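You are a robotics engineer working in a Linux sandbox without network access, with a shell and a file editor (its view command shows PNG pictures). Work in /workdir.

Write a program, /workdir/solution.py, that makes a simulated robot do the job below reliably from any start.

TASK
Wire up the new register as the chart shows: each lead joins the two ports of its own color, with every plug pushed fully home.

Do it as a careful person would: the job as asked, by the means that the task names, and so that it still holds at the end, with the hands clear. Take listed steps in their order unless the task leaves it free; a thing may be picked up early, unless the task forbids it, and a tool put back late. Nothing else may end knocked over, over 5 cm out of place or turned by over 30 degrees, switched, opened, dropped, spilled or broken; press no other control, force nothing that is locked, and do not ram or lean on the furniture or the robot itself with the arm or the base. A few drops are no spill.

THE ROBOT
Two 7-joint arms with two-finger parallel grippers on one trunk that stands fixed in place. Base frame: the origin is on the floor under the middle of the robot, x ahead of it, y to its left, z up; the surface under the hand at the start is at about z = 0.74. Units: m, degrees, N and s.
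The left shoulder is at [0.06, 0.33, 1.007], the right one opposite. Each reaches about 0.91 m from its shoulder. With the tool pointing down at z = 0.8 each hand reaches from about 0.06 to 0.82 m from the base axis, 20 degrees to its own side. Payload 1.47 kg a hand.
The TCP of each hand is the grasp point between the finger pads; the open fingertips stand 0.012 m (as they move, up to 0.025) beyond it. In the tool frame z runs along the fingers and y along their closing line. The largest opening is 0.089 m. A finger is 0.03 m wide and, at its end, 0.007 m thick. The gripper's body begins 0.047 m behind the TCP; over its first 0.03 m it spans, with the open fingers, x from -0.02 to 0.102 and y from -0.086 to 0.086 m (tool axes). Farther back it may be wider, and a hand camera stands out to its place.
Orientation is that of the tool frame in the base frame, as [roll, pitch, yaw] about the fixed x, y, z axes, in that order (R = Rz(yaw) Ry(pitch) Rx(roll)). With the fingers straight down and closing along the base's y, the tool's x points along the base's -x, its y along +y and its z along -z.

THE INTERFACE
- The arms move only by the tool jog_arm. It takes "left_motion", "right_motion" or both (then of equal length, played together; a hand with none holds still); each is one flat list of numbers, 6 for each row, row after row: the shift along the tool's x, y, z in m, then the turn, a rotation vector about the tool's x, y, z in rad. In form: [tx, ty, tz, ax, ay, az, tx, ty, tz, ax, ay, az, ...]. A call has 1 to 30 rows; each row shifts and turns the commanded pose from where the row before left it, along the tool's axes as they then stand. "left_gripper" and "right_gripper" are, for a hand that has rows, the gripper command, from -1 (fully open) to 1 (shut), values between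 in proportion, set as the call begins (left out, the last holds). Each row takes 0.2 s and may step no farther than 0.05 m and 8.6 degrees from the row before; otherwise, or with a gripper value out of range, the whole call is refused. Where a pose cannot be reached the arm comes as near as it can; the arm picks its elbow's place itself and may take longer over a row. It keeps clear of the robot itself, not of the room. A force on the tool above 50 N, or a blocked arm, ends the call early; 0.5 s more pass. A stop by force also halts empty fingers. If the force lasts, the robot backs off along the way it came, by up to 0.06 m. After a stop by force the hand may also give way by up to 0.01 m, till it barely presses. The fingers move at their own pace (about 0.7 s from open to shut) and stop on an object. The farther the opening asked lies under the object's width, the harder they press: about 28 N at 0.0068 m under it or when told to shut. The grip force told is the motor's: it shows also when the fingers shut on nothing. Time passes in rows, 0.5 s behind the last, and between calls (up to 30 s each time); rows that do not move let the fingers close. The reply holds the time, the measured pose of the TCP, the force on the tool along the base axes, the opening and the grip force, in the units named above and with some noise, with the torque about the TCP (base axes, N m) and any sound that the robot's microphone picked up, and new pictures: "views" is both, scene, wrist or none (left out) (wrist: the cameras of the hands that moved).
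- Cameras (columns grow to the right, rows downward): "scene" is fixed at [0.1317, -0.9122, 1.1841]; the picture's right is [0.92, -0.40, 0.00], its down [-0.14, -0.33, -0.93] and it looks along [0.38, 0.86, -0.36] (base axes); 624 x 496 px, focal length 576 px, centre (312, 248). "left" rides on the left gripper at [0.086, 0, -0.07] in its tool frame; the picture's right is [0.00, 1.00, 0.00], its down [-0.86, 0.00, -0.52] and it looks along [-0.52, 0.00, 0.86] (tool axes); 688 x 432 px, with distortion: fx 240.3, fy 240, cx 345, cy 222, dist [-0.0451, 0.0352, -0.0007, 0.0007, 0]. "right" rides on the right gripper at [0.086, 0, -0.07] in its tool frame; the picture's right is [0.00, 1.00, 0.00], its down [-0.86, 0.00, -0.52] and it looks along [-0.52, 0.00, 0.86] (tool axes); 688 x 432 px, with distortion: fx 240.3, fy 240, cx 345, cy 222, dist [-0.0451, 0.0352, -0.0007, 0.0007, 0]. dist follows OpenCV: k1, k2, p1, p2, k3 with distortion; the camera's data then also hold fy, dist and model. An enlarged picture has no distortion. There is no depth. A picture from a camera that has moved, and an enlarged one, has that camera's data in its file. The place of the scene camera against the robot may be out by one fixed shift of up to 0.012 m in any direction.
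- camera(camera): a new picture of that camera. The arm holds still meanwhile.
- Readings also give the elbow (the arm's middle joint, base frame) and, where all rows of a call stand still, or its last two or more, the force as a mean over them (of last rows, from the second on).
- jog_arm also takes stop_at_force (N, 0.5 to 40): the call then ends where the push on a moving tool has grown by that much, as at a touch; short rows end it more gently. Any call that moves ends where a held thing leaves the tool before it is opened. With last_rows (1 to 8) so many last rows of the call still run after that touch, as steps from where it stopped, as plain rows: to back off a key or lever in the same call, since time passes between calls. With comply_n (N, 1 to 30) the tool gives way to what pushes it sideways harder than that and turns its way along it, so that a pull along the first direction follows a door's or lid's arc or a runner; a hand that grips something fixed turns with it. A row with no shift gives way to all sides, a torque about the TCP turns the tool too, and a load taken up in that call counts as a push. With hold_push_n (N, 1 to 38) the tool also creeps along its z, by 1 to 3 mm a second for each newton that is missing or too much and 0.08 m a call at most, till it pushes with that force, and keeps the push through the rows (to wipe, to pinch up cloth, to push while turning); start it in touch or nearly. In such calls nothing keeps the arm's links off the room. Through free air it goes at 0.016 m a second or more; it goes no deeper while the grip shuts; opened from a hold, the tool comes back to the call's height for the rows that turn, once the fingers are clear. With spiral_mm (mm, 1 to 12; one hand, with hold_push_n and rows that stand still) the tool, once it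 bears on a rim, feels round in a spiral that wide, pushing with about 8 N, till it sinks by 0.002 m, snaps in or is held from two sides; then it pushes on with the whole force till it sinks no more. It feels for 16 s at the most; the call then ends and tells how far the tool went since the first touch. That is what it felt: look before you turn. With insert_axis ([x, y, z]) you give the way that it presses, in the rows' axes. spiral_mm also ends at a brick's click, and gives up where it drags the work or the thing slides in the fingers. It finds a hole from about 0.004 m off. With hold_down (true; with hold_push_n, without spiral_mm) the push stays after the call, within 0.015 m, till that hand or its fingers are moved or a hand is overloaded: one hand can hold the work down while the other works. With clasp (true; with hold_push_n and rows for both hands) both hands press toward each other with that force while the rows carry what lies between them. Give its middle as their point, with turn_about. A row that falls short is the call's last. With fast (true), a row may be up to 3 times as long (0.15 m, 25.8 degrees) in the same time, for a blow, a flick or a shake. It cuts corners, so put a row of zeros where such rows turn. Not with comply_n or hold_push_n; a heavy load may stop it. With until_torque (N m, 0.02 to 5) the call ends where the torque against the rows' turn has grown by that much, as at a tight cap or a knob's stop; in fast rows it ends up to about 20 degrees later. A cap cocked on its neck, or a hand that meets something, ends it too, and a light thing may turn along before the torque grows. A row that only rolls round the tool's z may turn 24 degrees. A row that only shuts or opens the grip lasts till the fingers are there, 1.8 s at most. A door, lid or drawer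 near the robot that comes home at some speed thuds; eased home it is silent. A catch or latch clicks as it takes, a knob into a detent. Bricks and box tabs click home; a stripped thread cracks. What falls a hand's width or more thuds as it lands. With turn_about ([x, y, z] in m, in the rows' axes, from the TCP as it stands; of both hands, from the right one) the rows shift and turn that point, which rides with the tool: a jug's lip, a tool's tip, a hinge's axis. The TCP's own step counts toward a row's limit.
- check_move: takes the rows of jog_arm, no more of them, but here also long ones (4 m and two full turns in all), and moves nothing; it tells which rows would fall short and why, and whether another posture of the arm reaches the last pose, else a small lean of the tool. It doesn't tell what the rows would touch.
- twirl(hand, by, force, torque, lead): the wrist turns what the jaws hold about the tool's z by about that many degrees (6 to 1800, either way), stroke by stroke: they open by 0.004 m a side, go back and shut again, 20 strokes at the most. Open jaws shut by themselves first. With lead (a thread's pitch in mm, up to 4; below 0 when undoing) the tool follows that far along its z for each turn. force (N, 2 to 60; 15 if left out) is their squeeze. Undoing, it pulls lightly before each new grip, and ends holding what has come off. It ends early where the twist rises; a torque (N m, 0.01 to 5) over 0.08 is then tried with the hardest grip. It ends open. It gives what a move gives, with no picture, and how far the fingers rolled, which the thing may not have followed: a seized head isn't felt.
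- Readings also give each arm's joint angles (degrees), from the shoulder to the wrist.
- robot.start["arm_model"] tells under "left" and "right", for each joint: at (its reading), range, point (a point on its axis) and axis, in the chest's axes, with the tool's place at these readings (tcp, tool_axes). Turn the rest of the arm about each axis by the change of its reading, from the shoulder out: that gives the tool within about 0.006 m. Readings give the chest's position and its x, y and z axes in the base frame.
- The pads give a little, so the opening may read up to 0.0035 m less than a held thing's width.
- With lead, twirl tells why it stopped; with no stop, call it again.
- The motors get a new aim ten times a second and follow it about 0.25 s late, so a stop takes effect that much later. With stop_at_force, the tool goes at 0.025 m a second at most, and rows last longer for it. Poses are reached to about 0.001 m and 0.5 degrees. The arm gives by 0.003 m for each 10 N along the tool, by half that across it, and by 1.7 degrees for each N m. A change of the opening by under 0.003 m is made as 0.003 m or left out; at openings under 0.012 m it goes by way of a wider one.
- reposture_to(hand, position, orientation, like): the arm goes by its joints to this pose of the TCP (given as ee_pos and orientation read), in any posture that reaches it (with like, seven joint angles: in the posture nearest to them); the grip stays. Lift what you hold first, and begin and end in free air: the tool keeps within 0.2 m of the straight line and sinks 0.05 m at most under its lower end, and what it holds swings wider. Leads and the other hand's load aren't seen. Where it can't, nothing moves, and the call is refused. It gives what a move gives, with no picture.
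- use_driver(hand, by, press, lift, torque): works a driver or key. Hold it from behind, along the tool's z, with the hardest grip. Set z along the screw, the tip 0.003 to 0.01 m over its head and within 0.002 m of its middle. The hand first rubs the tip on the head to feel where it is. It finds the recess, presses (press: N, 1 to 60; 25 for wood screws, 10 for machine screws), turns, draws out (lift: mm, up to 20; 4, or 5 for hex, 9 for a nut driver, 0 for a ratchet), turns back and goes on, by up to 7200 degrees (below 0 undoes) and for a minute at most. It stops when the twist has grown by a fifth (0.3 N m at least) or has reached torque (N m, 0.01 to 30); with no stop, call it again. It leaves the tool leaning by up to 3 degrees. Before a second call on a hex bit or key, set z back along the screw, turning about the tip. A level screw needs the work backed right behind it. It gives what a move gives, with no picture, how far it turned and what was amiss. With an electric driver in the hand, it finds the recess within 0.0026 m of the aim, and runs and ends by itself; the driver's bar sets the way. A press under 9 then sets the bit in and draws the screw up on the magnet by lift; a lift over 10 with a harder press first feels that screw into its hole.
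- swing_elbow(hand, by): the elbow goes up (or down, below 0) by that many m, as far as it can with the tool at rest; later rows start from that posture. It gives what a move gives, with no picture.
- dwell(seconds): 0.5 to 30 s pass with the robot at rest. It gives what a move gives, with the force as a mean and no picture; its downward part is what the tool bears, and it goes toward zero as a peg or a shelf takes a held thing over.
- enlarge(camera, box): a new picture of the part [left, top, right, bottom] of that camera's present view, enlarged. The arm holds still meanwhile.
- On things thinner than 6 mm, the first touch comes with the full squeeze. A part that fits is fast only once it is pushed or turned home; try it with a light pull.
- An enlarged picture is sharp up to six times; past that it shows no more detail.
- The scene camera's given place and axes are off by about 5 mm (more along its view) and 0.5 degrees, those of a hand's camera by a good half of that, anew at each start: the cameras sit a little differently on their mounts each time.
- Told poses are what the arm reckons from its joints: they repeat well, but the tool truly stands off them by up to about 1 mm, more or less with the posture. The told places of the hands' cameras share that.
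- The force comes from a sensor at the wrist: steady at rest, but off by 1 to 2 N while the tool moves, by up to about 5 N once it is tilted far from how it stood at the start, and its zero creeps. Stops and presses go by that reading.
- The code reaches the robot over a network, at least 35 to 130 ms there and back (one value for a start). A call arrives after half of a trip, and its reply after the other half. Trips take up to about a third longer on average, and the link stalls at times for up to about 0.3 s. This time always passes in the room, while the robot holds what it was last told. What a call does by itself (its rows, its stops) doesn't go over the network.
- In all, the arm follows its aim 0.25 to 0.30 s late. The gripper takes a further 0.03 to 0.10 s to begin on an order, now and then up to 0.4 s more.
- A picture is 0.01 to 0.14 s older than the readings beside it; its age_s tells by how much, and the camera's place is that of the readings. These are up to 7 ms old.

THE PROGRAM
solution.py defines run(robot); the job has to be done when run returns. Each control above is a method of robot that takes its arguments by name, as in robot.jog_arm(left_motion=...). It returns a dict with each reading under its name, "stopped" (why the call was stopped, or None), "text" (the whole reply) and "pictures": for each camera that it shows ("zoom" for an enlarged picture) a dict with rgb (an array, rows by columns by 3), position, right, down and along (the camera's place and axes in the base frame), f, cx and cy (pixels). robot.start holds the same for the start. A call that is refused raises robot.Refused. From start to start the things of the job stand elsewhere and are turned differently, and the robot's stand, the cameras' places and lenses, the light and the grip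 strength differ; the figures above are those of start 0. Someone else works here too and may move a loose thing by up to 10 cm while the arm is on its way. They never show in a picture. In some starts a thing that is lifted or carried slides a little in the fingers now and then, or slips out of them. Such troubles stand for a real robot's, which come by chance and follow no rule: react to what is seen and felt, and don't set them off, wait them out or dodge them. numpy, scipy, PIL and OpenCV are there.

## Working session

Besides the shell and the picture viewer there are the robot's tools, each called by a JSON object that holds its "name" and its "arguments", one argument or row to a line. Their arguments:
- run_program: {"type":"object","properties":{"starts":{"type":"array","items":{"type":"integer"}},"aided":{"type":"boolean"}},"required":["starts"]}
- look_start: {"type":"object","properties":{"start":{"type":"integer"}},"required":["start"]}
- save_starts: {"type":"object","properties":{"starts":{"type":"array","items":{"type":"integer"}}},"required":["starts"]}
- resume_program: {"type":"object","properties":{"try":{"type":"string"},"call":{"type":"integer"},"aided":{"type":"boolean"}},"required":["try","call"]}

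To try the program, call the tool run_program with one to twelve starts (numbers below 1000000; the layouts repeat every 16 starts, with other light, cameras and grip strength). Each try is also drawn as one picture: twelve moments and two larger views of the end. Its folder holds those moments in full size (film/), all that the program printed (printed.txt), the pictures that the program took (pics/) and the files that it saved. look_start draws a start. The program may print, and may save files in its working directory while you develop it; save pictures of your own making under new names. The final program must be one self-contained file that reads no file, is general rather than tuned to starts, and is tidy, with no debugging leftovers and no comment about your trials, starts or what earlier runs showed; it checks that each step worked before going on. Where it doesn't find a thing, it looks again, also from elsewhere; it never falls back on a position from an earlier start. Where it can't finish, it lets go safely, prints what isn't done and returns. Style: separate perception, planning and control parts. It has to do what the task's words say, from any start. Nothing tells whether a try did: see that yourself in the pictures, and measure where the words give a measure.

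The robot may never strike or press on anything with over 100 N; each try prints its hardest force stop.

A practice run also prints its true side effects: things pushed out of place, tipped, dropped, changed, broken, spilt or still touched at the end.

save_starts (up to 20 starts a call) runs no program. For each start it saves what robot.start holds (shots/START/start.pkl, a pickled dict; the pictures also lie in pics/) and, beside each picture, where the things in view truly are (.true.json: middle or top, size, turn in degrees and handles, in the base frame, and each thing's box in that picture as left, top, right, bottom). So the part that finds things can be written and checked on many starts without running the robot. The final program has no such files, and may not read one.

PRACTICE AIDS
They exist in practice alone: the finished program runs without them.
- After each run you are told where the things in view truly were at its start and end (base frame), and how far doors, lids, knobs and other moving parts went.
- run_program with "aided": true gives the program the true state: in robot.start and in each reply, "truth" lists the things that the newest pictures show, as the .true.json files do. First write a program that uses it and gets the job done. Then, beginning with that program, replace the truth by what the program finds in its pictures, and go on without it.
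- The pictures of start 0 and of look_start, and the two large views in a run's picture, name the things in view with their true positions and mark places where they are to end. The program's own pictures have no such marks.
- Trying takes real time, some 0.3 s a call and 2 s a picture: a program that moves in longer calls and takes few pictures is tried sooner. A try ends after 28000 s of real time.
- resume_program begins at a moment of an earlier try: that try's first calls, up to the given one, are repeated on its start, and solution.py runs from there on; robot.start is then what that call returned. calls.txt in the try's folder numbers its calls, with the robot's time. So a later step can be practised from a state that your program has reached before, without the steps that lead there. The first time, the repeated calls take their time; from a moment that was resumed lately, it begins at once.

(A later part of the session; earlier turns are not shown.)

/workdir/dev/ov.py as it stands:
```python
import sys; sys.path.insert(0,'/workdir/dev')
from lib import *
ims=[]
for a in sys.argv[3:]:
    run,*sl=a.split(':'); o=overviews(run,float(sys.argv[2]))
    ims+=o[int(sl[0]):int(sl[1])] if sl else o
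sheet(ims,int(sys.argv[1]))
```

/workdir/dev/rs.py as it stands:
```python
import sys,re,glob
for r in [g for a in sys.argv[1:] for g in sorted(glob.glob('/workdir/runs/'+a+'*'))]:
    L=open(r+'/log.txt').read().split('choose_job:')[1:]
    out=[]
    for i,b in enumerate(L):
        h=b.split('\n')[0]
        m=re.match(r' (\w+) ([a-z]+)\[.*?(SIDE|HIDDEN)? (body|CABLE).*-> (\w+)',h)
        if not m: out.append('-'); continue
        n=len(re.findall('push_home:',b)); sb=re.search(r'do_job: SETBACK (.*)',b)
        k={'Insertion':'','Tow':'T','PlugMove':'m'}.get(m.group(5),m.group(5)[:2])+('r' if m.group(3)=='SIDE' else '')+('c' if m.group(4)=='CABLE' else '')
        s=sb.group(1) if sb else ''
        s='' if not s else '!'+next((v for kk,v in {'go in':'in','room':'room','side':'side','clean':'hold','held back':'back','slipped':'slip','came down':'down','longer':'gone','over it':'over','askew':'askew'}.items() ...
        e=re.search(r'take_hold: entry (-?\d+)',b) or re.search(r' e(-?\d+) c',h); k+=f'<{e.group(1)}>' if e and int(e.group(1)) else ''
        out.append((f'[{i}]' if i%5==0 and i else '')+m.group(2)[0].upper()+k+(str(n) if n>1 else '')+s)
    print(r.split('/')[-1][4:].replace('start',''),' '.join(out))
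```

{"name": "run_program", "arguments": {
  "starts": [129,132,139,140,141,145,148,156,157,173],
  "aided": true
}}

```text
start 129: the program ran to its end; ended at 1075 s after 557 calls; force stops 0; side effects: none; picture: runs/047_start129/film.png
truly, at the start (base frame, m): white lead middle [0.457, 0.227, 0.743]; white plug middle [0.429, 0.061, 0.746], turned 177.0 degrees; white plug middle [0.471, 0.112, 0.746], turned 177.0 degrees; blue lead middle [0.455, -0.395, 0.743]; blue plug middle [0.541, -0.253, 0.745], turned -37.0 degrees; blue plug middle [0.542, -0.315, 0.745], turned -38.0 degrees; red lead middle [0.363, 0.145, 0.743]; red plug middle [0.334, -0.021, 0.745], turned 176.0 degrees; red plug middle [0.377, 0.03, 0.745], turned 176.0 degrees; green lead middle [0.538, -0.255, 0.745]; green plug middle [0.478, -0.102, 0.745], turned 21.0 degrees; green plug middle [0.534, -0.138, 0.745], turned 21.0 degrees; orange lead middle [0.52, 0.154, 0.743]; orange plug middle [0.509, -0.016, 0.747], turned -178.0 degrees; orange plug middle [0.546, 0.039, 0.747], turned -178.0 degrees; yellow lead middle [0.373, -0.364, 0.744]
truly, at the end (base frame, m): white lead middle [0.472, 0.175, 0.755]; white plug middle [0.584, 0.01, 0.776], turned -90.0 degrees; white plug middle [0.584, 0.325, 0.776], turned -90.0 degrees; blue lead middle [0.473, 0.058, 0.761]; blue plug middle [0.583, 0.233, 0.776], turned -86.0 degrees; blue plug middle [0.582, -0.034, 0.775], turned -91.0 degrees; red lead middle [0.452, 0.036, 0.758]; red plug middle [0.583, -0.078, 0.776], turned -90.0 degrees; red plug middle [0.583, 0.118, 0.775], turned -89.0 degrees; green lead middle [0.473, -0.201, 0.757]; green plug middle [0.583, -0.304, 0.776], turned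 -92.0 degrees; green plug middle [0.583, -0.122, 0.776], turned -90.0 degrees; orange lead middle [0.46, -0.292, 0.753]; orange plug middle [0.585, -0.415, 0.776], turned -90.0 degrees; orange plug middle [0.585, -0.166, 0.776], turned -89.0 degrees; yellow lead middle [0.467, -0.362, 0.756]
blue lead: the plug did not go in; looking again.
orange lead: it was held back on the way; looking again.
All leads are plugged in.
clock 1075.3 calls 557

start 132: the program ran to its end; ended at 1555 s after 796 calls; force stops 0; side effects: none; picture: runs/047_start132/film.png
truly, at the start (base frame, m): white lead middle [0.348, 0.159, 0.753]; white plug middle [0.43, 0.02, 0.746], turned -85.0 degrees; white plug middle [0.429, 0.075, 0.746], turned 102.0 degrees; blue lead middle [0.458, -0.337, 0.743]; blue plug middle [0.496, -0.173, 0.745], turned -18.0 degrees; blue plug middle [0.515, -0.236, 0.745], turned -20.0 degrees; red lead middle [0.269, 0.195, 0.724]; red plug middle [0.346, 0.033, 0.745], turned -155.0 degrees; red plug middle [0.334, 0.138, 0.746], turned -162.0 degrees; green lead middle [0.401, -0.342, 0.743]; green plug middle [0.372, -0.176, 0.745], turned 4.0 degrees; green plug middle [0.415, -0.227, 0.745], turned 3.0 degrees; orange lead middle [0.48, 0.094, 0.743]; orange plug middle [0.501, -0.076, 0.747], turned -167.0 degrees; orange plug middle [0.527, -0.014, 0.747], turned -167.0 degrees; yellow lead middle [0.282, -0.411, 0.736]
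truly, at the end (base frame, m): white lead middle [0.503, 0.162, 0.759]; white plug middle [0.584, 0.324, 0.776], turned -89.0 degrees; white plug middle [0.507, 0.009, 0.748], turned 111.0 degrees; blue lead middle [0.484, 0.054, 0.775]; blue plug middle [0.582, 0.233, 0.775], turned -85.0 degrees; blue plug middle [0.582, -0.034, 0.776], turned -90.0 degrees; red lead middle [0.454, 0.036, 0.76]; red plug middle [0.583, -0.078, 0.776], turned -90.0 degrees; red plug middle [0.583, 0.118, 0.775], turned -90.0 degrees; green lead middle [0.518, -0.144, 0.768]; green plug middle [0.583, -0.121, 0.776], turned 88.0 degrees; green plug middle [0.583, -0.304, 0.776], turned -92.0 degrees; orange lead middle [0.459, -0.279, 0.754]; orange plug middle [0.585, -0.415, 0.776], turned -91.0 degrees; orange plug middle [0.585, -0.166, 0.776], turned -90.0 degrees; yellow lead middle [0.471, -0.371, 0.757]
white lead: the fingers did not get a clean hold; looking again.
white lead: a finger came down on something; looking again.
white lead: a finger came down on something; looking again.
white lead: a finger came down on something; looking again.
blue lead: there is no room for the fingers; looking again.
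Not done: the white lead(s).
clock 1555.0 calls 796

start 139: the program ran to its end; ended at 1040 s after 569 calls; force stops 0; side effects: none; picture: runs/047_start139/film.png
truly, at the start (base frame, m): white lead middle [0.375, 0.254, 0.743]; white plug middle [0.372, 0.085, 0.746], turned -175.0 degrees; white plug middle [0.406, 0.142, 0.746], turned -175.0 degrees; blue lead middle [0.479, -0.367, 0.743]; blue plug middle [0.458, -0.201, 0.745], turned 1.0 degrees; blue plug middle [0.498, -0.251, 0.745], turned 1.0 degrees; red lead middle [0.312, 0.075, 0.743]; red plug middle [0.283, -0.091, 0.745], turned 176.0 degrees; red plug middle [0.326, -0.04, 0.745], turned 176.0 degrees; green lead middle [0.455, -0.233, 0.743]; green plug middle [0.436, -0.065, 0.745], turned 1.0 degrees; green plug middle [0.476, -0.119, 0.745], turned 1.0 degrees; orange lead middle [0.468, 0.203, 0.743]; orange plug middle [0.456, 0.033, 0.747], turned -178.0 degrees; orange plug middle [0.493, 0.088, 0.747], turned -178.0 degrees; yellow lead middle [0.313, -0.335, 0.743]
truly, at the end (base frame, m): white lead middle [0.42, 0.223, 0.757]; white plug middle [0.534, 0.06, 0.776], turned -90.0 degrees; white plug middle [0.534, 0.375, 0.776], turned -89.0 degrees; blue lead middle [0.437, 0.104, 0.758]; blue plug middle [0.533, 0.284, 0.776], turned -89.0 degrees; blue plug middle [0.533, 0.016, 0.776], turned -90.0 degrees; red lead middle [0.404, 0.093, 0.755]; red plug middle [0.533, -0.028, 0.775], turned -90.0 degrees; red plug middle [0.533, 0.168, 0.775], turned -90.0 degrees; green lead middle [0.418, -0.126, 0.755]; green plug middle [0.533, -0.072, 0.776], turned -90.0 degrees; green plug middle [0.533, -0.255, 0.776], turned -91.0 degrees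; orange lead middle [0.408, -0.229, 0.755]; orange plug middle [0.535, -0.365, 0.776], turned -91.0 degrees; orange plug middle [0.535, -0.116, 0.776], turned -90.0 degrees; yellow lead middle [0.42, -0.322, 0.757]
blue lead: the fingers did not get a clean hold; looking again.
blue lead: the plug did not go in; looking again.
All leads are plugged in.
clock 1039.8 calls 569

start 140: the program ran to its end; ended at 953 s after 509 calls; force stops 0; side effects: none; picture: runs/047_start140/film.png
truly, at the start (base frame, m): white lead middle [0.35, 0.121, 0.743]; white plug middle [0.34, -0.048, 0.746], turned -177.0 degrees; white plug middle [0.376, 0.008, 0.746], turned -177.0 degrees; blue lead middle [0.412, -0.325, 0.744]; blue plug middle [0.454, -0.159, 0.745], turned -24.0 degrees; blue plug middle [0.47, -0.231, 0.745], turned -8.0 degrees; red lead middle [0.291, 0.16, 0.743]; red plug middle [0.275, -0.008, 0.745], turned -179.0 degrees; red plug middle [0.314, 0.046, 0.745], turned -179.0 degrees; green lead middle [0.386, -0.34, 0.744]; green plug middle [0.367, -0.172, 0.745], turned -2.0 degrees; green plug middle [0.404, -0.227, 0.746], turned -2.0 degrees; orange lead middle [0.494, 0.134, 0.743]; orange plug middle [0.446, -0.027, 0.747], turned 163.0 degrees; orange plug middle [0.499, 0.014, 0.747], turned 163.0 degrees; yellow lead middle [0.254, -0.307, 0.742]
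truly, at the end (base frame, m): white lead middle [0.418, 0.172, 0.757]; white plug middle [0.533, 0.01, 0.775], turned -91.0 degrees; white plug middle [0.534, 0.325, 0.776], turned -90.0 degrees; blue lead middle [0.413, 0.081, 0.755]; blue plug middle [0.533, 0.234, 0.776], turned -89.0 degrees; blue plug middle [0.533, -0.034, 0.775], turned -90.0 degrees; red lead middle [0.403, 0.036, 0.753]; red plug middle [0.533, -0.078, 0.776], turned -90.0 degrees; red plug middle [0.533, 0.118, 0.776], turned -90.0 degrees; green lead middle [0.442, -0.192, 0.773]; green plug middle [0.533, -0.122, 0.776], turned 90.0 degrees; green plug middle [0.533, -0.305, 0.776], turned -91.0 degrees; orange lead middle [0.406, -0.284, 0.754]; orange plug middle [0.535, -0.415, 0.776], turned -90.0 degrees; orange plug middle [0.535, -0.166, 0.776], turned -90.0 degrees; yellow lead middle [0.42, -0.372, 0.757]
orange lead: a finger came down on something; looking again.
orange lead: the fingers did not get a clean hold; looking again.
All leads are plugged in.
clock 953.0 calls 509

start 141: the program ran to its end; ended at 1064 s after 583 calls; force stops 0; side effects: none; picture: runs/047_start141/film.png
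truly, at the start (base frame, m): white lead middle [0.395, 0.21, 0.743]; white plug middle [0.351, 0.047, 0.746], turned 171.0 degrees; white plug middle [0.398, 0.094, 0.746], turned 171.0 degrees; blue lead middle [0.41, -0.247, 0.744]; blue plug middle [0.477, -0.094, 0.746], turned -31.0 degrees; blue plug middle [0.489, -0.159, 0.746], turned -30.0 degrees; red lead middle [0.327, 0.306, 0.743]; red plug middle [0.31, 0.139, 0.745], turned 180.0 degrees; red plug middle [0.349, 0.193, 0.745], turned 180.0 degrees; green lead middle [0.426, -0.174, 0.743]; green plug middle [0.351, -0.024, 0.745], turned 21.0 degrees; green plug middle [0.407, -0.059, 0.745], turned 22.0 degrees; orange lead middle [0.437, 0.188, 0.743]; orange plug middle [0.429, 0.02, 0.747], turned -156.0 degrees; orange plug middle [0.443, 0.085, 0.747], turned -156.0 degrees; yellow lead middle [0.262, -0.241, 0.743]
truly, at the end (base frame, m): white lead middle [0.443, 0.261, 0.759]; white plug middle [0.534, 0.425, 0.776], turned -89.0 degrees; white plug middle [0.534, 0.11, 0.776], turned -90.0 degrees; blue lead middle [0.419, 0.172, 0.755]; blue plug middle [0.533, 0.334, 0.776], turned -88.0 degrees; blue plug middle [0.533, 0.065, 0.776], turned -89.0 degrees; red lead middle [0.409, 0.155, 0.756]; red plug middle [0.533, 0.022, 0.776], turned -90.0 degrees; red plug middle [0.533, 0.218, 0.776], turned -91.0 degrees; green lead middle [0.474, -0.036, 0.759]; green plug middle [0.533, -0.022, 0.776], turned -90.0 degrees; green plug middle [0.533, -0.203, 0.776], turned -94.0 degrees; orange lead middle [0.431, -0.207, 0.772]; orange plug middle [0.535, -0.066, 0.776], turned 90.0 degrees; orange plug middle [0.535, -0.315, 0.776], turned -90.0 degrees; yellow lead middle [0.418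, -0.269, 0.758]
blue lead: a finger came down on something; looking again.
blue lead: a finger came down on something; looking again.
blue lead: the plug lies on its side; looking again.
green lead: a finger came down on something; looking again.
All leads are plugged in.
clock 1063.9 calls 583

start 145: the program ran to its end; ended at 1037 s after 529 calls; force stops 0; side effects: none; picture: runs/047_start145/film.png
truly, at the start (base frame, m): white lead middle [0.457, 0.227, 0.743]; white plug middle [0.429, 0.061, 0.746], turned 177.0 degrees; white plug middle [0.471, 0.112, 0.746], turned 177.0 degrees; blue lead middle [0.455, -0.395, 0.743]; blue plug middle [0.541, -0.253, 0.745], turned -37.0 degrees; blue plug middle [0.542, -0.316, 0.745], turned -38.0 degrees; red lead middle [0.363, 0.145, 0.743]; red plug middle [0.334, -0.021, 0.745], turned 176.0 degrees; red plug middle [0.377, 0.03, 0.745], turned 176.0 degrees; green lead middle [0.538, -0.255, 0.745]; green plug middle [0.478, -0.102, 0.745], turned 21.0 degrees; green plug middle [0.534, -0.138, 0.745], turned 21.0 degrees; orange lead middle [0.52, 0.154, 0.743]; orange plug middle [0.509, -0.016, 0.747], turned -178.0 degrees; orange plug middle [0.546, 0.039, 0.747], turned -178.0 degrees; yellow lead middle [0.373, -0.365, 0.744]
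truly, at the end (base frame, m): white lead middle [0.471, 0.175, 0.755]; white plug middle [0.584, 0.01, 0.776], turned -90.0 degrees; white plug middle [0.584, 0.325, 0.776], turned -90.0 degrees; blue lead middle [0.464, 0.083, 0.76]; blue plug middle [0.583, 0.235, 0.776], turned -89.0 degrees; blue plug middle [0.583, -0.034, 0.775], turned -90.0 degrees; red lead middle [0.454, 0.041, 0.753]; red plug middle [0.583, -0.078, 0.776], turned -90.0 degrees; red plug middle [0.583, 0.118, 0.776], turned -90.0 degrees; green lead middle [0.486, -0.221, 0.763]; green plug middle [0.583, -0.304, 0.776], turned -92.0 degrees; green plug middle [0.583, -0.122, 0.776], turned -89.0 degrees; orange lead middle [0.462, -0.298, 0.755]; orange plug middle [0.585, -0.415, 0.776], turned -90.0 degrees; orange plug middle [0.585, -0.166, 0.776], turned -90.0 degrees; yellow lead middle [0.468, -0.353, 0.754]
blue lead: the plug did not go in; looking again.
All leads are plugged in.
clock 1036.5 calls 529

start 148: the program ran to its end; ended at 1296 s after 678 calls; force stops 0; side effects: none; picture: runs/047_start148/film.png
truly, at the start (base frame, m): white lead middle [0.348, 0.159, 0.753]; white plug middle [0.43, 0.02, 0.746], turned -85.0 degrees; white plug middle [0.429, 0.075, 0.746], turned 102.0 degrees; blue lead middle [0.458, -0.337, 0.743]; blue plug middle [0.496, -0.173, 0.745], turned -18.0 degrees; blue plug middle [0.515, -0.236, 0.745], turned -20.0 degrees; red lead middle [0.269, 0.195, 0.724]; red plug middle [0.346, 0.033, 0.745], turned -155.0 degrees; red plug middle [0.334, 0.138, 0.746], turned -162.0 degrees; green lead middle [0.401, -0.342, 0.743]; green plug middle [0.372, -0.176, 0.745], turned 4.0 degrees; green plug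 middle [0.415, -0.227, 0.745], turned 3.0 degrees; orange lead middle [0.48, 0.094, 0.743]; orange plug middle [0.501, -0.076, 0.747], turned -167.0 degrees; orange plug middle [0.527, -0.014, 0.747], turned -167.0 degrees; yellow lead middle [0.282, -0.411, 0.736]
truly, at the end (base frame, m): white lead middle [0.461, 0.137, 0.75]; white plug middle [0.486, 0.043, 0.748], turned 135.0 degrees; white plug middle [0.583, 0.324, 0.776], turned 92.0 degrees; blue lead middle [0.472, 0.064, 0.756]; blue plug middle [0.583, 0.233, 0.775], turned -86.0 degrees; blue plug middle [0.582, -0.035, 0.775], turned -87.0 degrees; red lead middle [0.469, 0.005, 0.755]; red plug middle [0.583, 0.117, 0.776], turned -88.0 degrees; red plug middle [0.583, -0.078, 0.776], turned -90.0 degrees; green lead middle [0.524, -0.157, 0.761]; green plug middle [0.546, -0.227, 0.745], turned 166.0 degrees; green plug middle [0.583, -0.304, 0.776], turned -92.0 degrees; orange lead middle [0.459, -0.28, 0.754]; orange plug middle [0.585, -0.415, 0.776], turned -90.0 degrees; orange plug middle [0.585, -0.166, 0.776], turned -90.0 degrees; yellow lead middle [0.398, -0.466, 0.749]
white lead: a finger came down on something; looking again.
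white lead: it is no longer where it lay; looking again.
white lead: it is no longer where it lay; looking again.
white lead: it is no longer where it lay; looking again.
white lead: it is no longer where it lay; looking again.
white lead: it is no longer where it lay; looking again.
white lead: it is no longer where it lay; looking again.
white lead: it is no longer where it lay; looking again.
orange lead: a finger came down on something; looking again.
white lead: it is no longer where it lay; looking again.
white lead: it was held back on the way; looking again.
white lead: a finger came down on something; looking again.
white lead: a finger came down on something; looking again.
white lead: a finger came down on something; looking again.
white lead: it is no longer where it lay; looking again.
white lead: it is no longer where it lay; looking again.
white lead: the fingers did not get a clean hold; looking again.
Not done: the green, yellow, white lead(s).
clock 1296.5 calls 678

start 156: the program ran to its end; ended at 938 s after 491 calls; force stops 0; side effects: none; picture: runs/047_start156/film.png
truly, at the start (base frame, m): white lead middle [0.35, 0.121, 0.743]; white plug middle [0.34, -0.048, 0.746], turned -177.0 degrees; white plug middle [0.376, 0.008, 0.746], turned -177.0 degrees; blue lead middle [0.412, -0.325, 0.744]; blue plug middle [0.454, -0.159, 0.745], turned -24.0 degrees; blue plug middle [0.47, -0.231, 0.745], turned -8.0 degrees; red lead middle [0.291, 0.16, 0.743]; red plug middle [0.275, -0.008, 0.745], turned -179.0 degrees; red plug middle [0.314, 0.046, 0.745], turned -179.0 degrees; green lead middle [0.386, -0.34, 0.744]; green plug middle [0.367, -0.172, 0.745], turned -2.0 degrees; green plug middle [0.404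, -0.227, 0.746], turned -2.0 degrees; orange lead middle [0.494, 0.134, 0.743]; orange plug middle [0.446, -0.027, 0.747], turned 163.0 degrees; orange plug middle [0.499, 0.014, 0.747], turned 163.0 degrees; yellow lead middle [0.254, -0.307, 0.742]
truly, at the end (base frame, m): white lead middle [0.42, 0.174, 0.757]; white plug middle [0.534, 0.01, 0.776], turned -90.0 degrees; white plug middle [0.534, 0.325, 0.776], turned -90.0 degrees; blue lead middle [0.432, 0.05, 0.758]; blue plug middle [0.533, 0.233, 0.776], turned -86.0 degrees; blue plug middle [0.533, -0.035, 0.775], turned -87.0 degrees; red lead middle [0.403, 0.038, 0.754]; red plug middle [0.533, -0.078, 0.776], turned -90.0 degrees; red plug middle [0.533, 0.118, 0.775], turned -90.0 degrees; green lead middle [0.426, -0.189, 0.777]; green plug middle [0.533, -0.122, 0.777], turned 90.0 degrees; green plug middle [0.533, -0.305, 0.776], turned -90.0 degrees; orange lead middle [0.407, -0.285, 0.754]; orange plug middle [0.535, -0.415, 0.776], turned -91.0 degrees; orange plug middle [0.535, -0.166, 0.776], turned -90.0 degrees; yellow lead middle [0.419, -0.371, 0.758]
green lead: it was held back on the way; looking again.
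green lead: it was held back on the way; looking again.
green lead: the plug lies on its side; looking again.
All leads are plugged in.
clock 937.3 calls 491

start 157: the program ran to its end; ended at 1021 s after 545 calls; force stops 0; side effects: none; picture: runs/047_start157/film.png
truly, at the start (base frame, m): white lead middle [0.395, 0.21, 0.743]; white plug middle [0.351, 0.047, 0.746], turned 171.0 degrees; white plug middle [0.398, 0.094, 0.746], turned 171.0 degrees; blue lead middle [0.41, -0.247, 0.744]; blue plug middle [0.477, -0.094, 0.746], turned -31.0 degrees; blue plug middle [0.489, -0.159, 0.746], turned -30.0 degrees; red lead middle [0.327, 0.306, 0.743]; red plug middle [0.31, 0.138, 0.745], turned 180.0 degrees; red plug middle [0.349, 0.192, 0.745], turned 180.0 degrees; green lead middle [0.426, -0.174, 0.743]; green plug middle [0.351, -0.024, 0.745], turned 21.0 degrees; green plug middle [0.407, -0.059, 0.745], turned 22.0 degrees; orange lead middle [0.437, 0.188, 0.743]; orange plug middle [0.429, 0.02, 0.747], turned -156.0 degrees; orange plug middle [0.443, 0.085, 0.747], turned -156.0 degrees; yellow lead middle [0.262, -0.241, 0.743]
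truly, at the end (base frame, m): white lead middle [0.424, 0.282, 0.756]; white plug middle [0.533, 0.11, 0.776], turned -90.0 degrees; white plug middle [0.534, 0.425, 0.776], turned -89.0 degrees; blue lead middle [0.417, 0.175, 0.765]; blue plug middle [0.533, 0.335, 0.776], turned -90.0 degrees; blue plug middle [0.533, 0.066, 0.776], turned -91.0 degrees; red lead middle [0.404, 0.14, 0.752]; red plug middle [0.533, 0.022, 0.775], turned -90.0 degrees; red plug middle [0.533, 0.218, 0.776], turned -90.0 degrees; green lead middle [0.463, -0.077, 0.764]; green plug middle [0.533, -0.022, 0.776], turned -90.0 degrees; green plug middle [0.533, -0.206, 0.776], turned -89.0 degrees; orange lead middle [0.414, -0.169, 0.755]; orange plug middle [0.535, -0.315, 0.776], turned -91.0 degrees; orange plug middle [0.535, -0.066, 0.776], turned -90.0 degrees; yellow lead middle [0.42, -0.272, 0.757]
blue lead: there is no room for the fingers; looking again.
orange lead: the fingers were held back; looking again.
white lead: a finger came down on something; looking again.
white lead: it was held back on the way; looking again.
All leads are plugged in.
clock 1021.2 calls 545

start 173: the program ran to its end; ended at 831 s after 449 calls; force stops 0; side effects: none; picture: runs/047_start173/film.png
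truly, at the start (base frame, m): white lead middle [0.395, 0.21, 0.743]; white plug middle [0.351, 0.047, 0.746], turned 171.0 degrees; white plug middle [0.398, 0.094, 0.746], turned 171.0 degrees; blue lead middle [0.41, -0.247, 0.744]; blue plug middle [0.477, -0.094, 0.746], turned -31.0 degrees; blue plug middle [0.489, -0.159, 0.746], turned -30.0 degrees; red lead middle [0.327, 0.306, 0.743]; red plug middle [0.31, 0.138, 0.745], turned 180.0 degrees; red plug middle [0.349, 0.192, 0.745], turned 180.0 degrees; green lead middle [0.426, -0.174, 0.743]; green plug middle [0.351, -0.024, 0.745], turned 21.0 degrees; green plug middle [0.407, -0.059, 0.745], turned 22.0 degrees; orange lead middle [0.437, 0.188, 0.743]; orange plug middle [0.429, 0.02, 0.747], turned -156.0 degrees; orange plug middle [0.443, 0.085, 0.747], turned -156.0 degrees; yellow lead middle [0.262, -0.241, 0.743]
truly, at the end (base frame, m): white lead middle [0.421, 0.271, 0.755]; white plug middle [0.534, 0.11, 0.776], turned -90.0 degrees; white plug middle [0.534, 0.425, 0.776], turned -89.0 degrees; blue lead middle [0.416, 0.213, 0.758]; blue plug middle [0.533, 0.335, 0.776], turned -90.0 degrees; blue plug middle [0.533, 0.066, 0.776], turned -90.0 degrees; red lead middle [0.404, 0.138, 0.753]; red plug middle [0.533, 0.022, 0.776], turned -90.0 degrees; red plug middle [0.533, 0.218, 0.776], turned -90.0 degrees; green lead middle [0.454, -0.077, 0.765]; green plug middle [0.533, -0.022, 0.776], turned -90.0 degrees; green plug middle [0.533, -0.205, 0.775], turned -89.0 degrees; orange lead middle [0.414, -0.168, 0.755]; orange plug middle [0.535, -0.315, 0.776], turned -90.0 degrees; orange plug middle [0.535, -0.066, 0.776], turned -90.0 degrees; yellow lead middle [0.419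, -0.272, 0.757]
blue lead: a finger came down on something; looking again.
All leads are plugged in.
clock 831.1 calls 449
```

```bash
cd /workdir; python dev/rs.py 047
```

```text
129 Y W R G Bmc [5]BT B<20>!in Bmc B Omc [10]OT<20>!back OT<70> O W<40> R [15]Ymc G Ymc Y
132 Y<-20> W!hold R<20> G Wmc!down [5]Wmc!down Wmc!down Wmc Wmc Wmc [10]W<20> BT B!room B OT [15]O G<-20> Ymc Y<-20> R [20]Wmc Wmc Wm Wm Wm [25]Wm<-20> Wm Wm Wm Wm [30]Wm Wm Wm Wm Wm [35]Wm
139 Y W R G BT [5]Bmc B<60>!hold B<40>2!in OT O<20> [10]Bmc Bmc B Y Gmc [15]G W<-20> R
140 Y R W G<30> BT [5]B<50> Omc OT<-20> Omc!down Omc [10]O<60>!hold Omc O Y W<70> [15]G R
141 Y R<-20> G W BT [5]Bmc!down Bmc!down Bmc Bmc B<20>!side [10]Bmrc B<40> Omc OT O [15]Y Gmc!down Wmc W G [20]R
145 Y W R G Bmc [5]BT B<30>!in Bmc B Omc [10]OT Omc O<20> W R [15]Gmc G<-20> Y<-20>
148 Y<-20> G Wmc!down Wmc R [5]W!gone Wmc W W!gone Wmc [10]W!gone Wmc Wmc W!gone Wmc [15]W!gone BT B Omc Wmc!gone [20]Wmc Wmc Wmc!gone Omc!down Wmc!gone [25]Omc OT O Wmc!back Wmc!down [30]Wmc!down WHac!down Wmc!gone R<60> Wmc!gone [35]W<80>!hold
156 Y R W G<30> BT [5]B<50> OT<60> O Y G!back [10]W<60> R Gmc!back G!side GHar<-60>2
157 Y R<-20> G W BT [5]Bmc B<80>!room Bmc B OT<80>!back [10]OT<70> O<50> Y G Wmc!down [15]Wmc W<20>!back R W
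173 Y R<-20> G W BT [5]Bmc!down Bmc B<-20> OT O<20> [10]Y W G R
```

```bash
cd /workdir; python dev/ov.py 3 0.5 047_start132:0:12 047_start132:20:26; cat dev/rl.py | head -20; python dev/rl.py 047_132:1:23:24
```

```text
import sys,re
for a in sys.argv[1:]:
    run,i,*n=a.split(':'); b=open(f'/workdir/runs/{run.replace("_","_start")}/log.txt').read().split('choose_job:')[1:][int(i)]
    L=[re.sub(r" q\[.*?\]|\(\d+\.\ds\)| t\d+\.\d|'stop_at_force': |ped in row.*hand\)|the force on the tool |; the comm.*|np.float64","",l).strip()[:125] for l in b.split('look_over_table')[0].split('do_job')[0].split('\n') if ' enlarge' not in l]
    print('==',a); print('\n'.join(L[int(n[0]):int(n[1])] if n else L))
== 047_132:1:23:24
```

View /tmp/a.png

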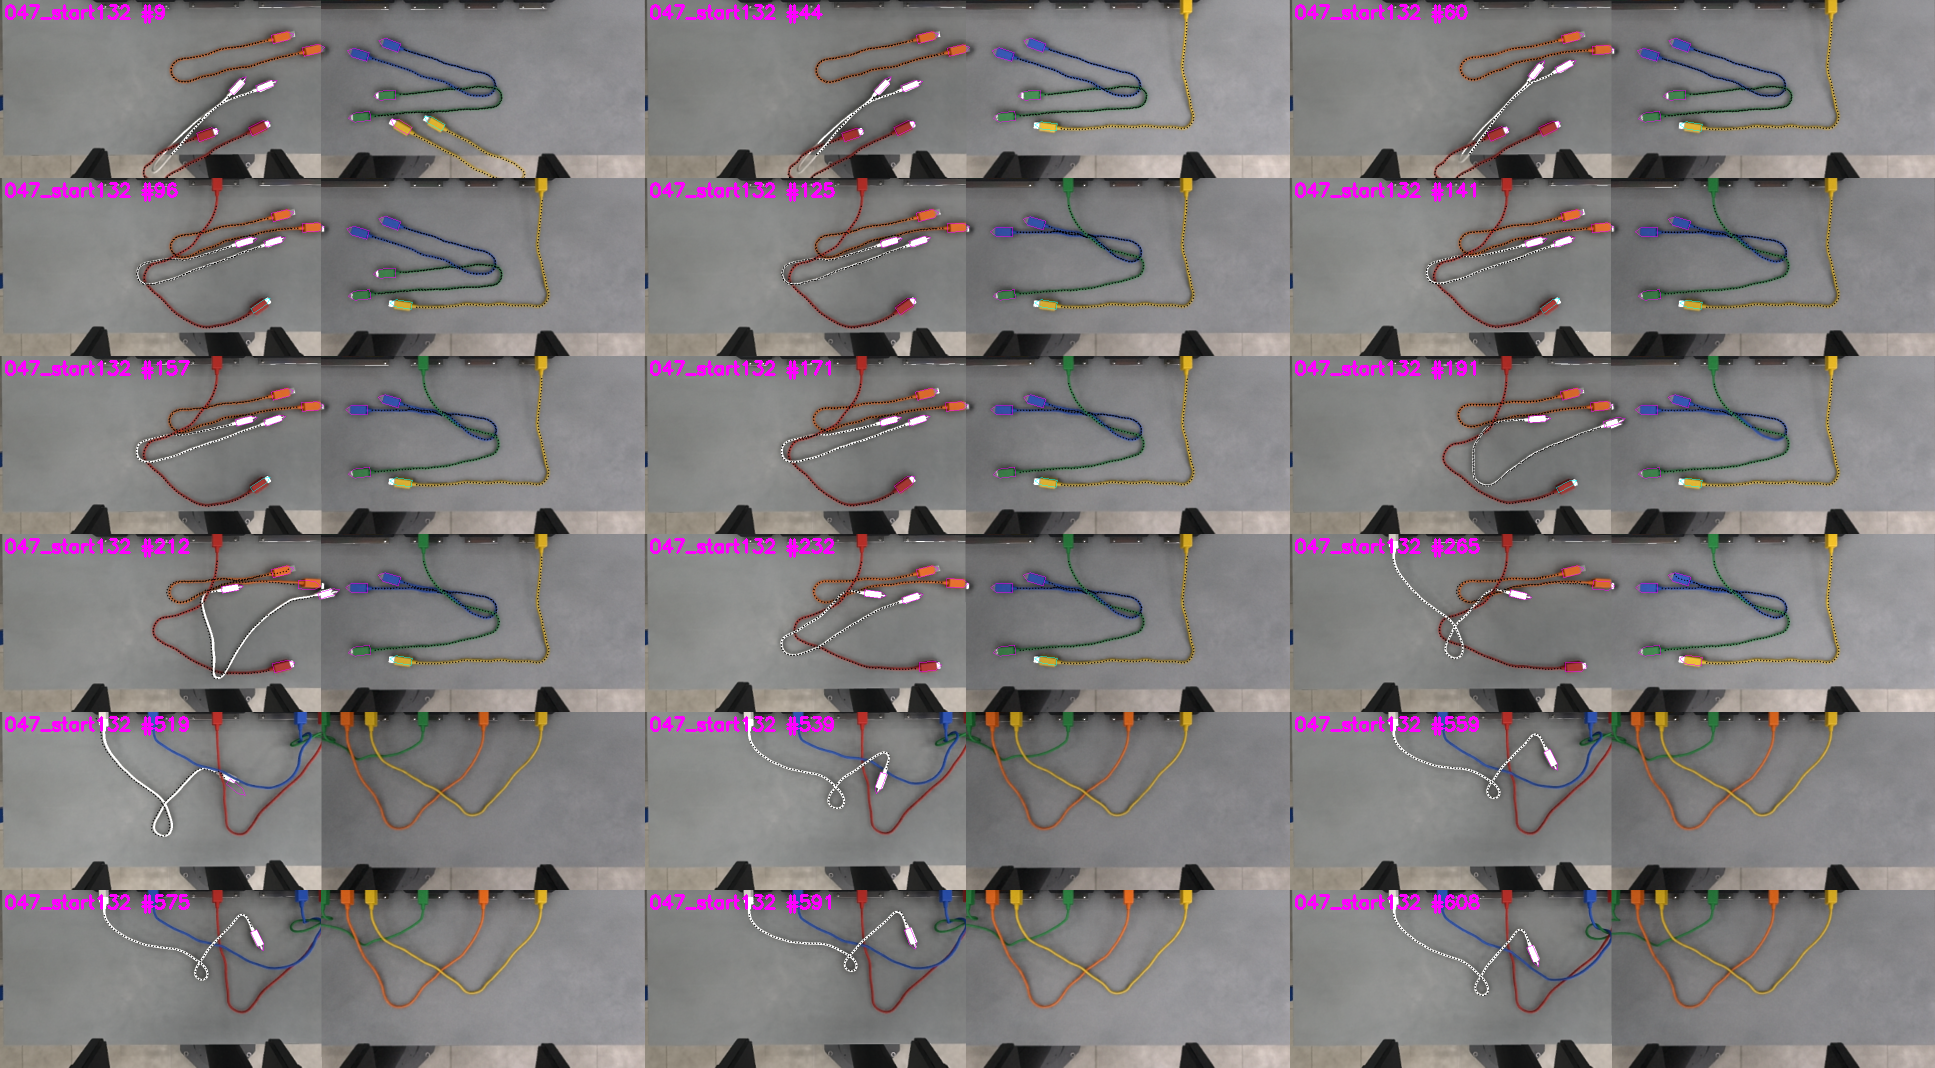

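```bash
cd /workdir; python dev/ov.py 3 0.5 047_start148:2:17 047_start148:27:33; python dev/rl.py 047_132:4 047_132:5 047_132:6 047_148:2
```

```text
== 047_132:4
left white[476.0, 60.0]h-74 CABLE[460.0, 108.0] t0 rev e0 c2.15 -> PlugMove [440.0, 60.0]h-74 turns -72 0 cost 0.02
#130 jog12 L [460.3, 108.3, 828.8] [179.8, 0.2, -71.6] F[0.0, 0.0, -0.2] w17.6 R [320.0, -500.8, 1008.0] [180.0, -0.2, 0.1] F
look_at_grip: white[476.0, 60.0]h-74 obs 1.19 moved [-0.3, -0.9, 0.0] [0.0, 0.0, 0.0]
#132 jog2 L [459.4, 108.3, 804.5] [-179.7, -0.1, -71.5] F[0.1, -0.3, 0.2] w17.6 {'left_gripper': (0.61)}
#133 jog1 L [459.6, 108.2, 770.2] [179.9, 0.1, -72.0] F[-0.2, -0.2, 0.9] w17.6 {4.0}  stop: changed by as much as was asked
#134 jog1 L [460.0, 108.0, 770.1] [179.9, 0.1, -71.5] F[-0.7, -0.4, 1.0] w17.6 {4.0}  stop: changed by as much as was asked
#135 jog1 L [459.4, 108.2, 770.1] [-179.9, 0.0, -71.7] F[-0.3, -0.4, 1.0] w17.6 {4.0}  stop: changed by as much as was asked
#136 jog1 L [459.5, 108.2, 770.0] [180.0, 0.0, -71.7] F[-0.9, -0.6, 1.2] w17.6 {4.0}  stop: changed by as much as was asked
take_hold: SETBACK a finger came down on something
#137 jog2 L [459.5, 108.2, 770.0] [180.0, 0.0, -71.7] F[-0.3, -0.5, -0.1] w27.5 {'left_gripper': 0.38}
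#138 jog1 L [459.2, 107.3, 804.9] [-179.9, 0.0, -71.7] F[0.1, -0.3, 0.0] w27.5 {12.0}

== 047_132:5
left white[475.0, 61.0]h-75 CABLE[459.0, 121.0] t0 rev e0 c2.14 -> PlugMove [415.0, 61.0]h-75 turns -76 0 cost 0.02
#146 jog12 L [458.3, 120.3, 828.5] [179.8, 0.4, -76.6] F[0.0, -0.3, 0.2] w16.8 R [319.4, -499.9, 1006.9] [179.9, -0.1, 0.0] F
look_at_grip: white[475.0, 61.0]h-75 obs 1.21 moved [0.7, -1.2, 0.0] [0.0, 0.0, 0.0]
#148 jog2 L [457.8, 119.5, 804.4] [-180.0, -0.3, -76.5] F[0.0, -0.3, 0.0] w16.8 {'left_gripper': (0.612)}
#149 jog1 L [458.8, 120.3, 770.1] [-179.7, 0.0, -76.5] F[-0.3, -0.4, 0.5] w16.8 {4.0}  stop: changed by as much as was asked
#150 jog1 L [458.1, 120.8, 769.9] [-179.7, 0.0, -76.4] F[0.1, -0.7, 0.9] w16.8 {4.0}  stop: changed by as much as was asked
#151 jog1 L [458.5, 120.7, 769.9] [-179.7, 0.0, -76.3] F[-0.5, -0.3, 1.4] w16.8 {4.0}  stop: changed by as much as was asked
#152 jog1 L [458.1, 120.8, 769.9] [-179.6, 0.0, -76.2] F[-0.2, -0.6, 0.9] w16.8 {4.0}  stop: changed by as much as was asked
take_hold: SETBACK a finger came down on something
#153 jog2 L [458.2, 120.7, 769.9] [179.9, 0.2, -76.2] F[0.2, 0.0, -0.2] w26.9 {'left_gripper': 0.398}
#154 jog1 L [458.5, 120.2, 805.3] [179.9, 0.2, -76.2] F[0.1, -0.4, 0.3] w26.9 {12.0}

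== 047_132:6
left white[474.0, 61.0]h-76 CABLE[456.0, 133.0] t0 rev e0 c2.28 -> PlugMove [440.0, -29.0]h-46 turns -77 31 cost 0.02
#162 jog12 L [455.3, 131.6, 828.9] [-179.7, 0.1, -77.4] F[0.2, -0.4, 0.1] w17.6 R [319.9, -500.0, 1007.7] [-180.0, -0.1, 0.2]
look_at_grip: white[474.0, 61.0]h-76 obs 1.28 moved [-0.0, 0.0, 0.0] [0.0, 0.0, 0.0]
#164 jog2 L [456.3, 133.5, 804.2] [179.8, 0.2, -77.4] F[0.0, -0.2, -0.1] w17.6 {'left_gripper': (0.608)}
#165 jog1 L [456.2, 132.3, 770.2] [-179.8, -0.1, -76.9] F[0.0, -0.8, 0.6] w17.6 {4.0}  stop: changed by as much as was asked
#166 jog1 L [456.3, 132.2, 770.1] [-179.7, -0.1, -76.9] F[-1.1, -0.2, 2.4] w17.3 {4.0}  stop: changed by as much as was asked
take_hold: SETBACK a finger came down on something
#167 jog2 L [456.3, 132.2, 770.2] [-179.7, -0.1, -76.9] F[0.0, -0.1, -0.1] w27.2 {'left_gripper': 0.387}
#168 jog1 L [456.5, 132.1, 804.7] [-179.7, 0.0, -76.9] F[0.0, -0.2, 0.0] w27.2 {12.0}

== 047_148:2
left white[444.0, 1.0]h-65HIDDEN CABLE[416.0, 55.0] t0 rev e0 c0.68 -> PlugMove [435.0, -29.0]h-65 turns -70 0 cost 0.02
#83 jog12 L [416.1, 55.8, 829.6] [179.7, 0.0, -70.1] F[-0.2, 0.0, -0.3] w17.7 R [320.0, -499.9, 1006.6] [180.0, 0.0, 0.0] F[0
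look_at_grip: white[444.0, 1.0]h-65HIDDEN obs 2.18 moved [-0.0, 0.0, 0.0] [0.0, 0.0, 0.0]
#85 jog2 L [415.3, 54.5, 803.8] [-179.6, 0.1, -69.9] F[0.0, -0.2, -0.1] w17.7 {'left_gripper': (0.612)}
#86 jog1 L [416.6, 55.5, 778.0] [179.7, 0.0, -69.9] F[-0.6, 0.4, 1.6] w17.7 {4.0}  stop: changed by as much as was asked
#87 jog1 L [416.6, 55.7, 778.0] [179.7, 0.0, -69.9] F[0.0, -0.1, 0.4] w17.7 {4.0}  stop: changed by as much as was asked
#88 jog1 L [416.8, 55.6, 778.1] [179.7, 0.0, -69.9] F[0.2, -0.1, -0.2] w17.7 {4.0}  stop: changed by as much as was asked
#89 jog1 L [416.9, 55.5, 778.1] [179.7, 0.0, -69.9] F[0.3, -0.2, -0.1] w17.7 {4.0}  stop: changed by as much as was asked
take_hold: SETBACK a finger came down on something
#90 jog2 L [415.9, 55.7, 778.0] [179.6, 0.0, -69.9] F[0.1, -0.1, -0.3] w27.6 {'left_gripper': 0.378}
#91 jog1 L [416.0, 55.3, 813.4] [179.7, -0.1, -69.9] F[-0.1, -0.1, -0.1] w27.6 {12.0}
```

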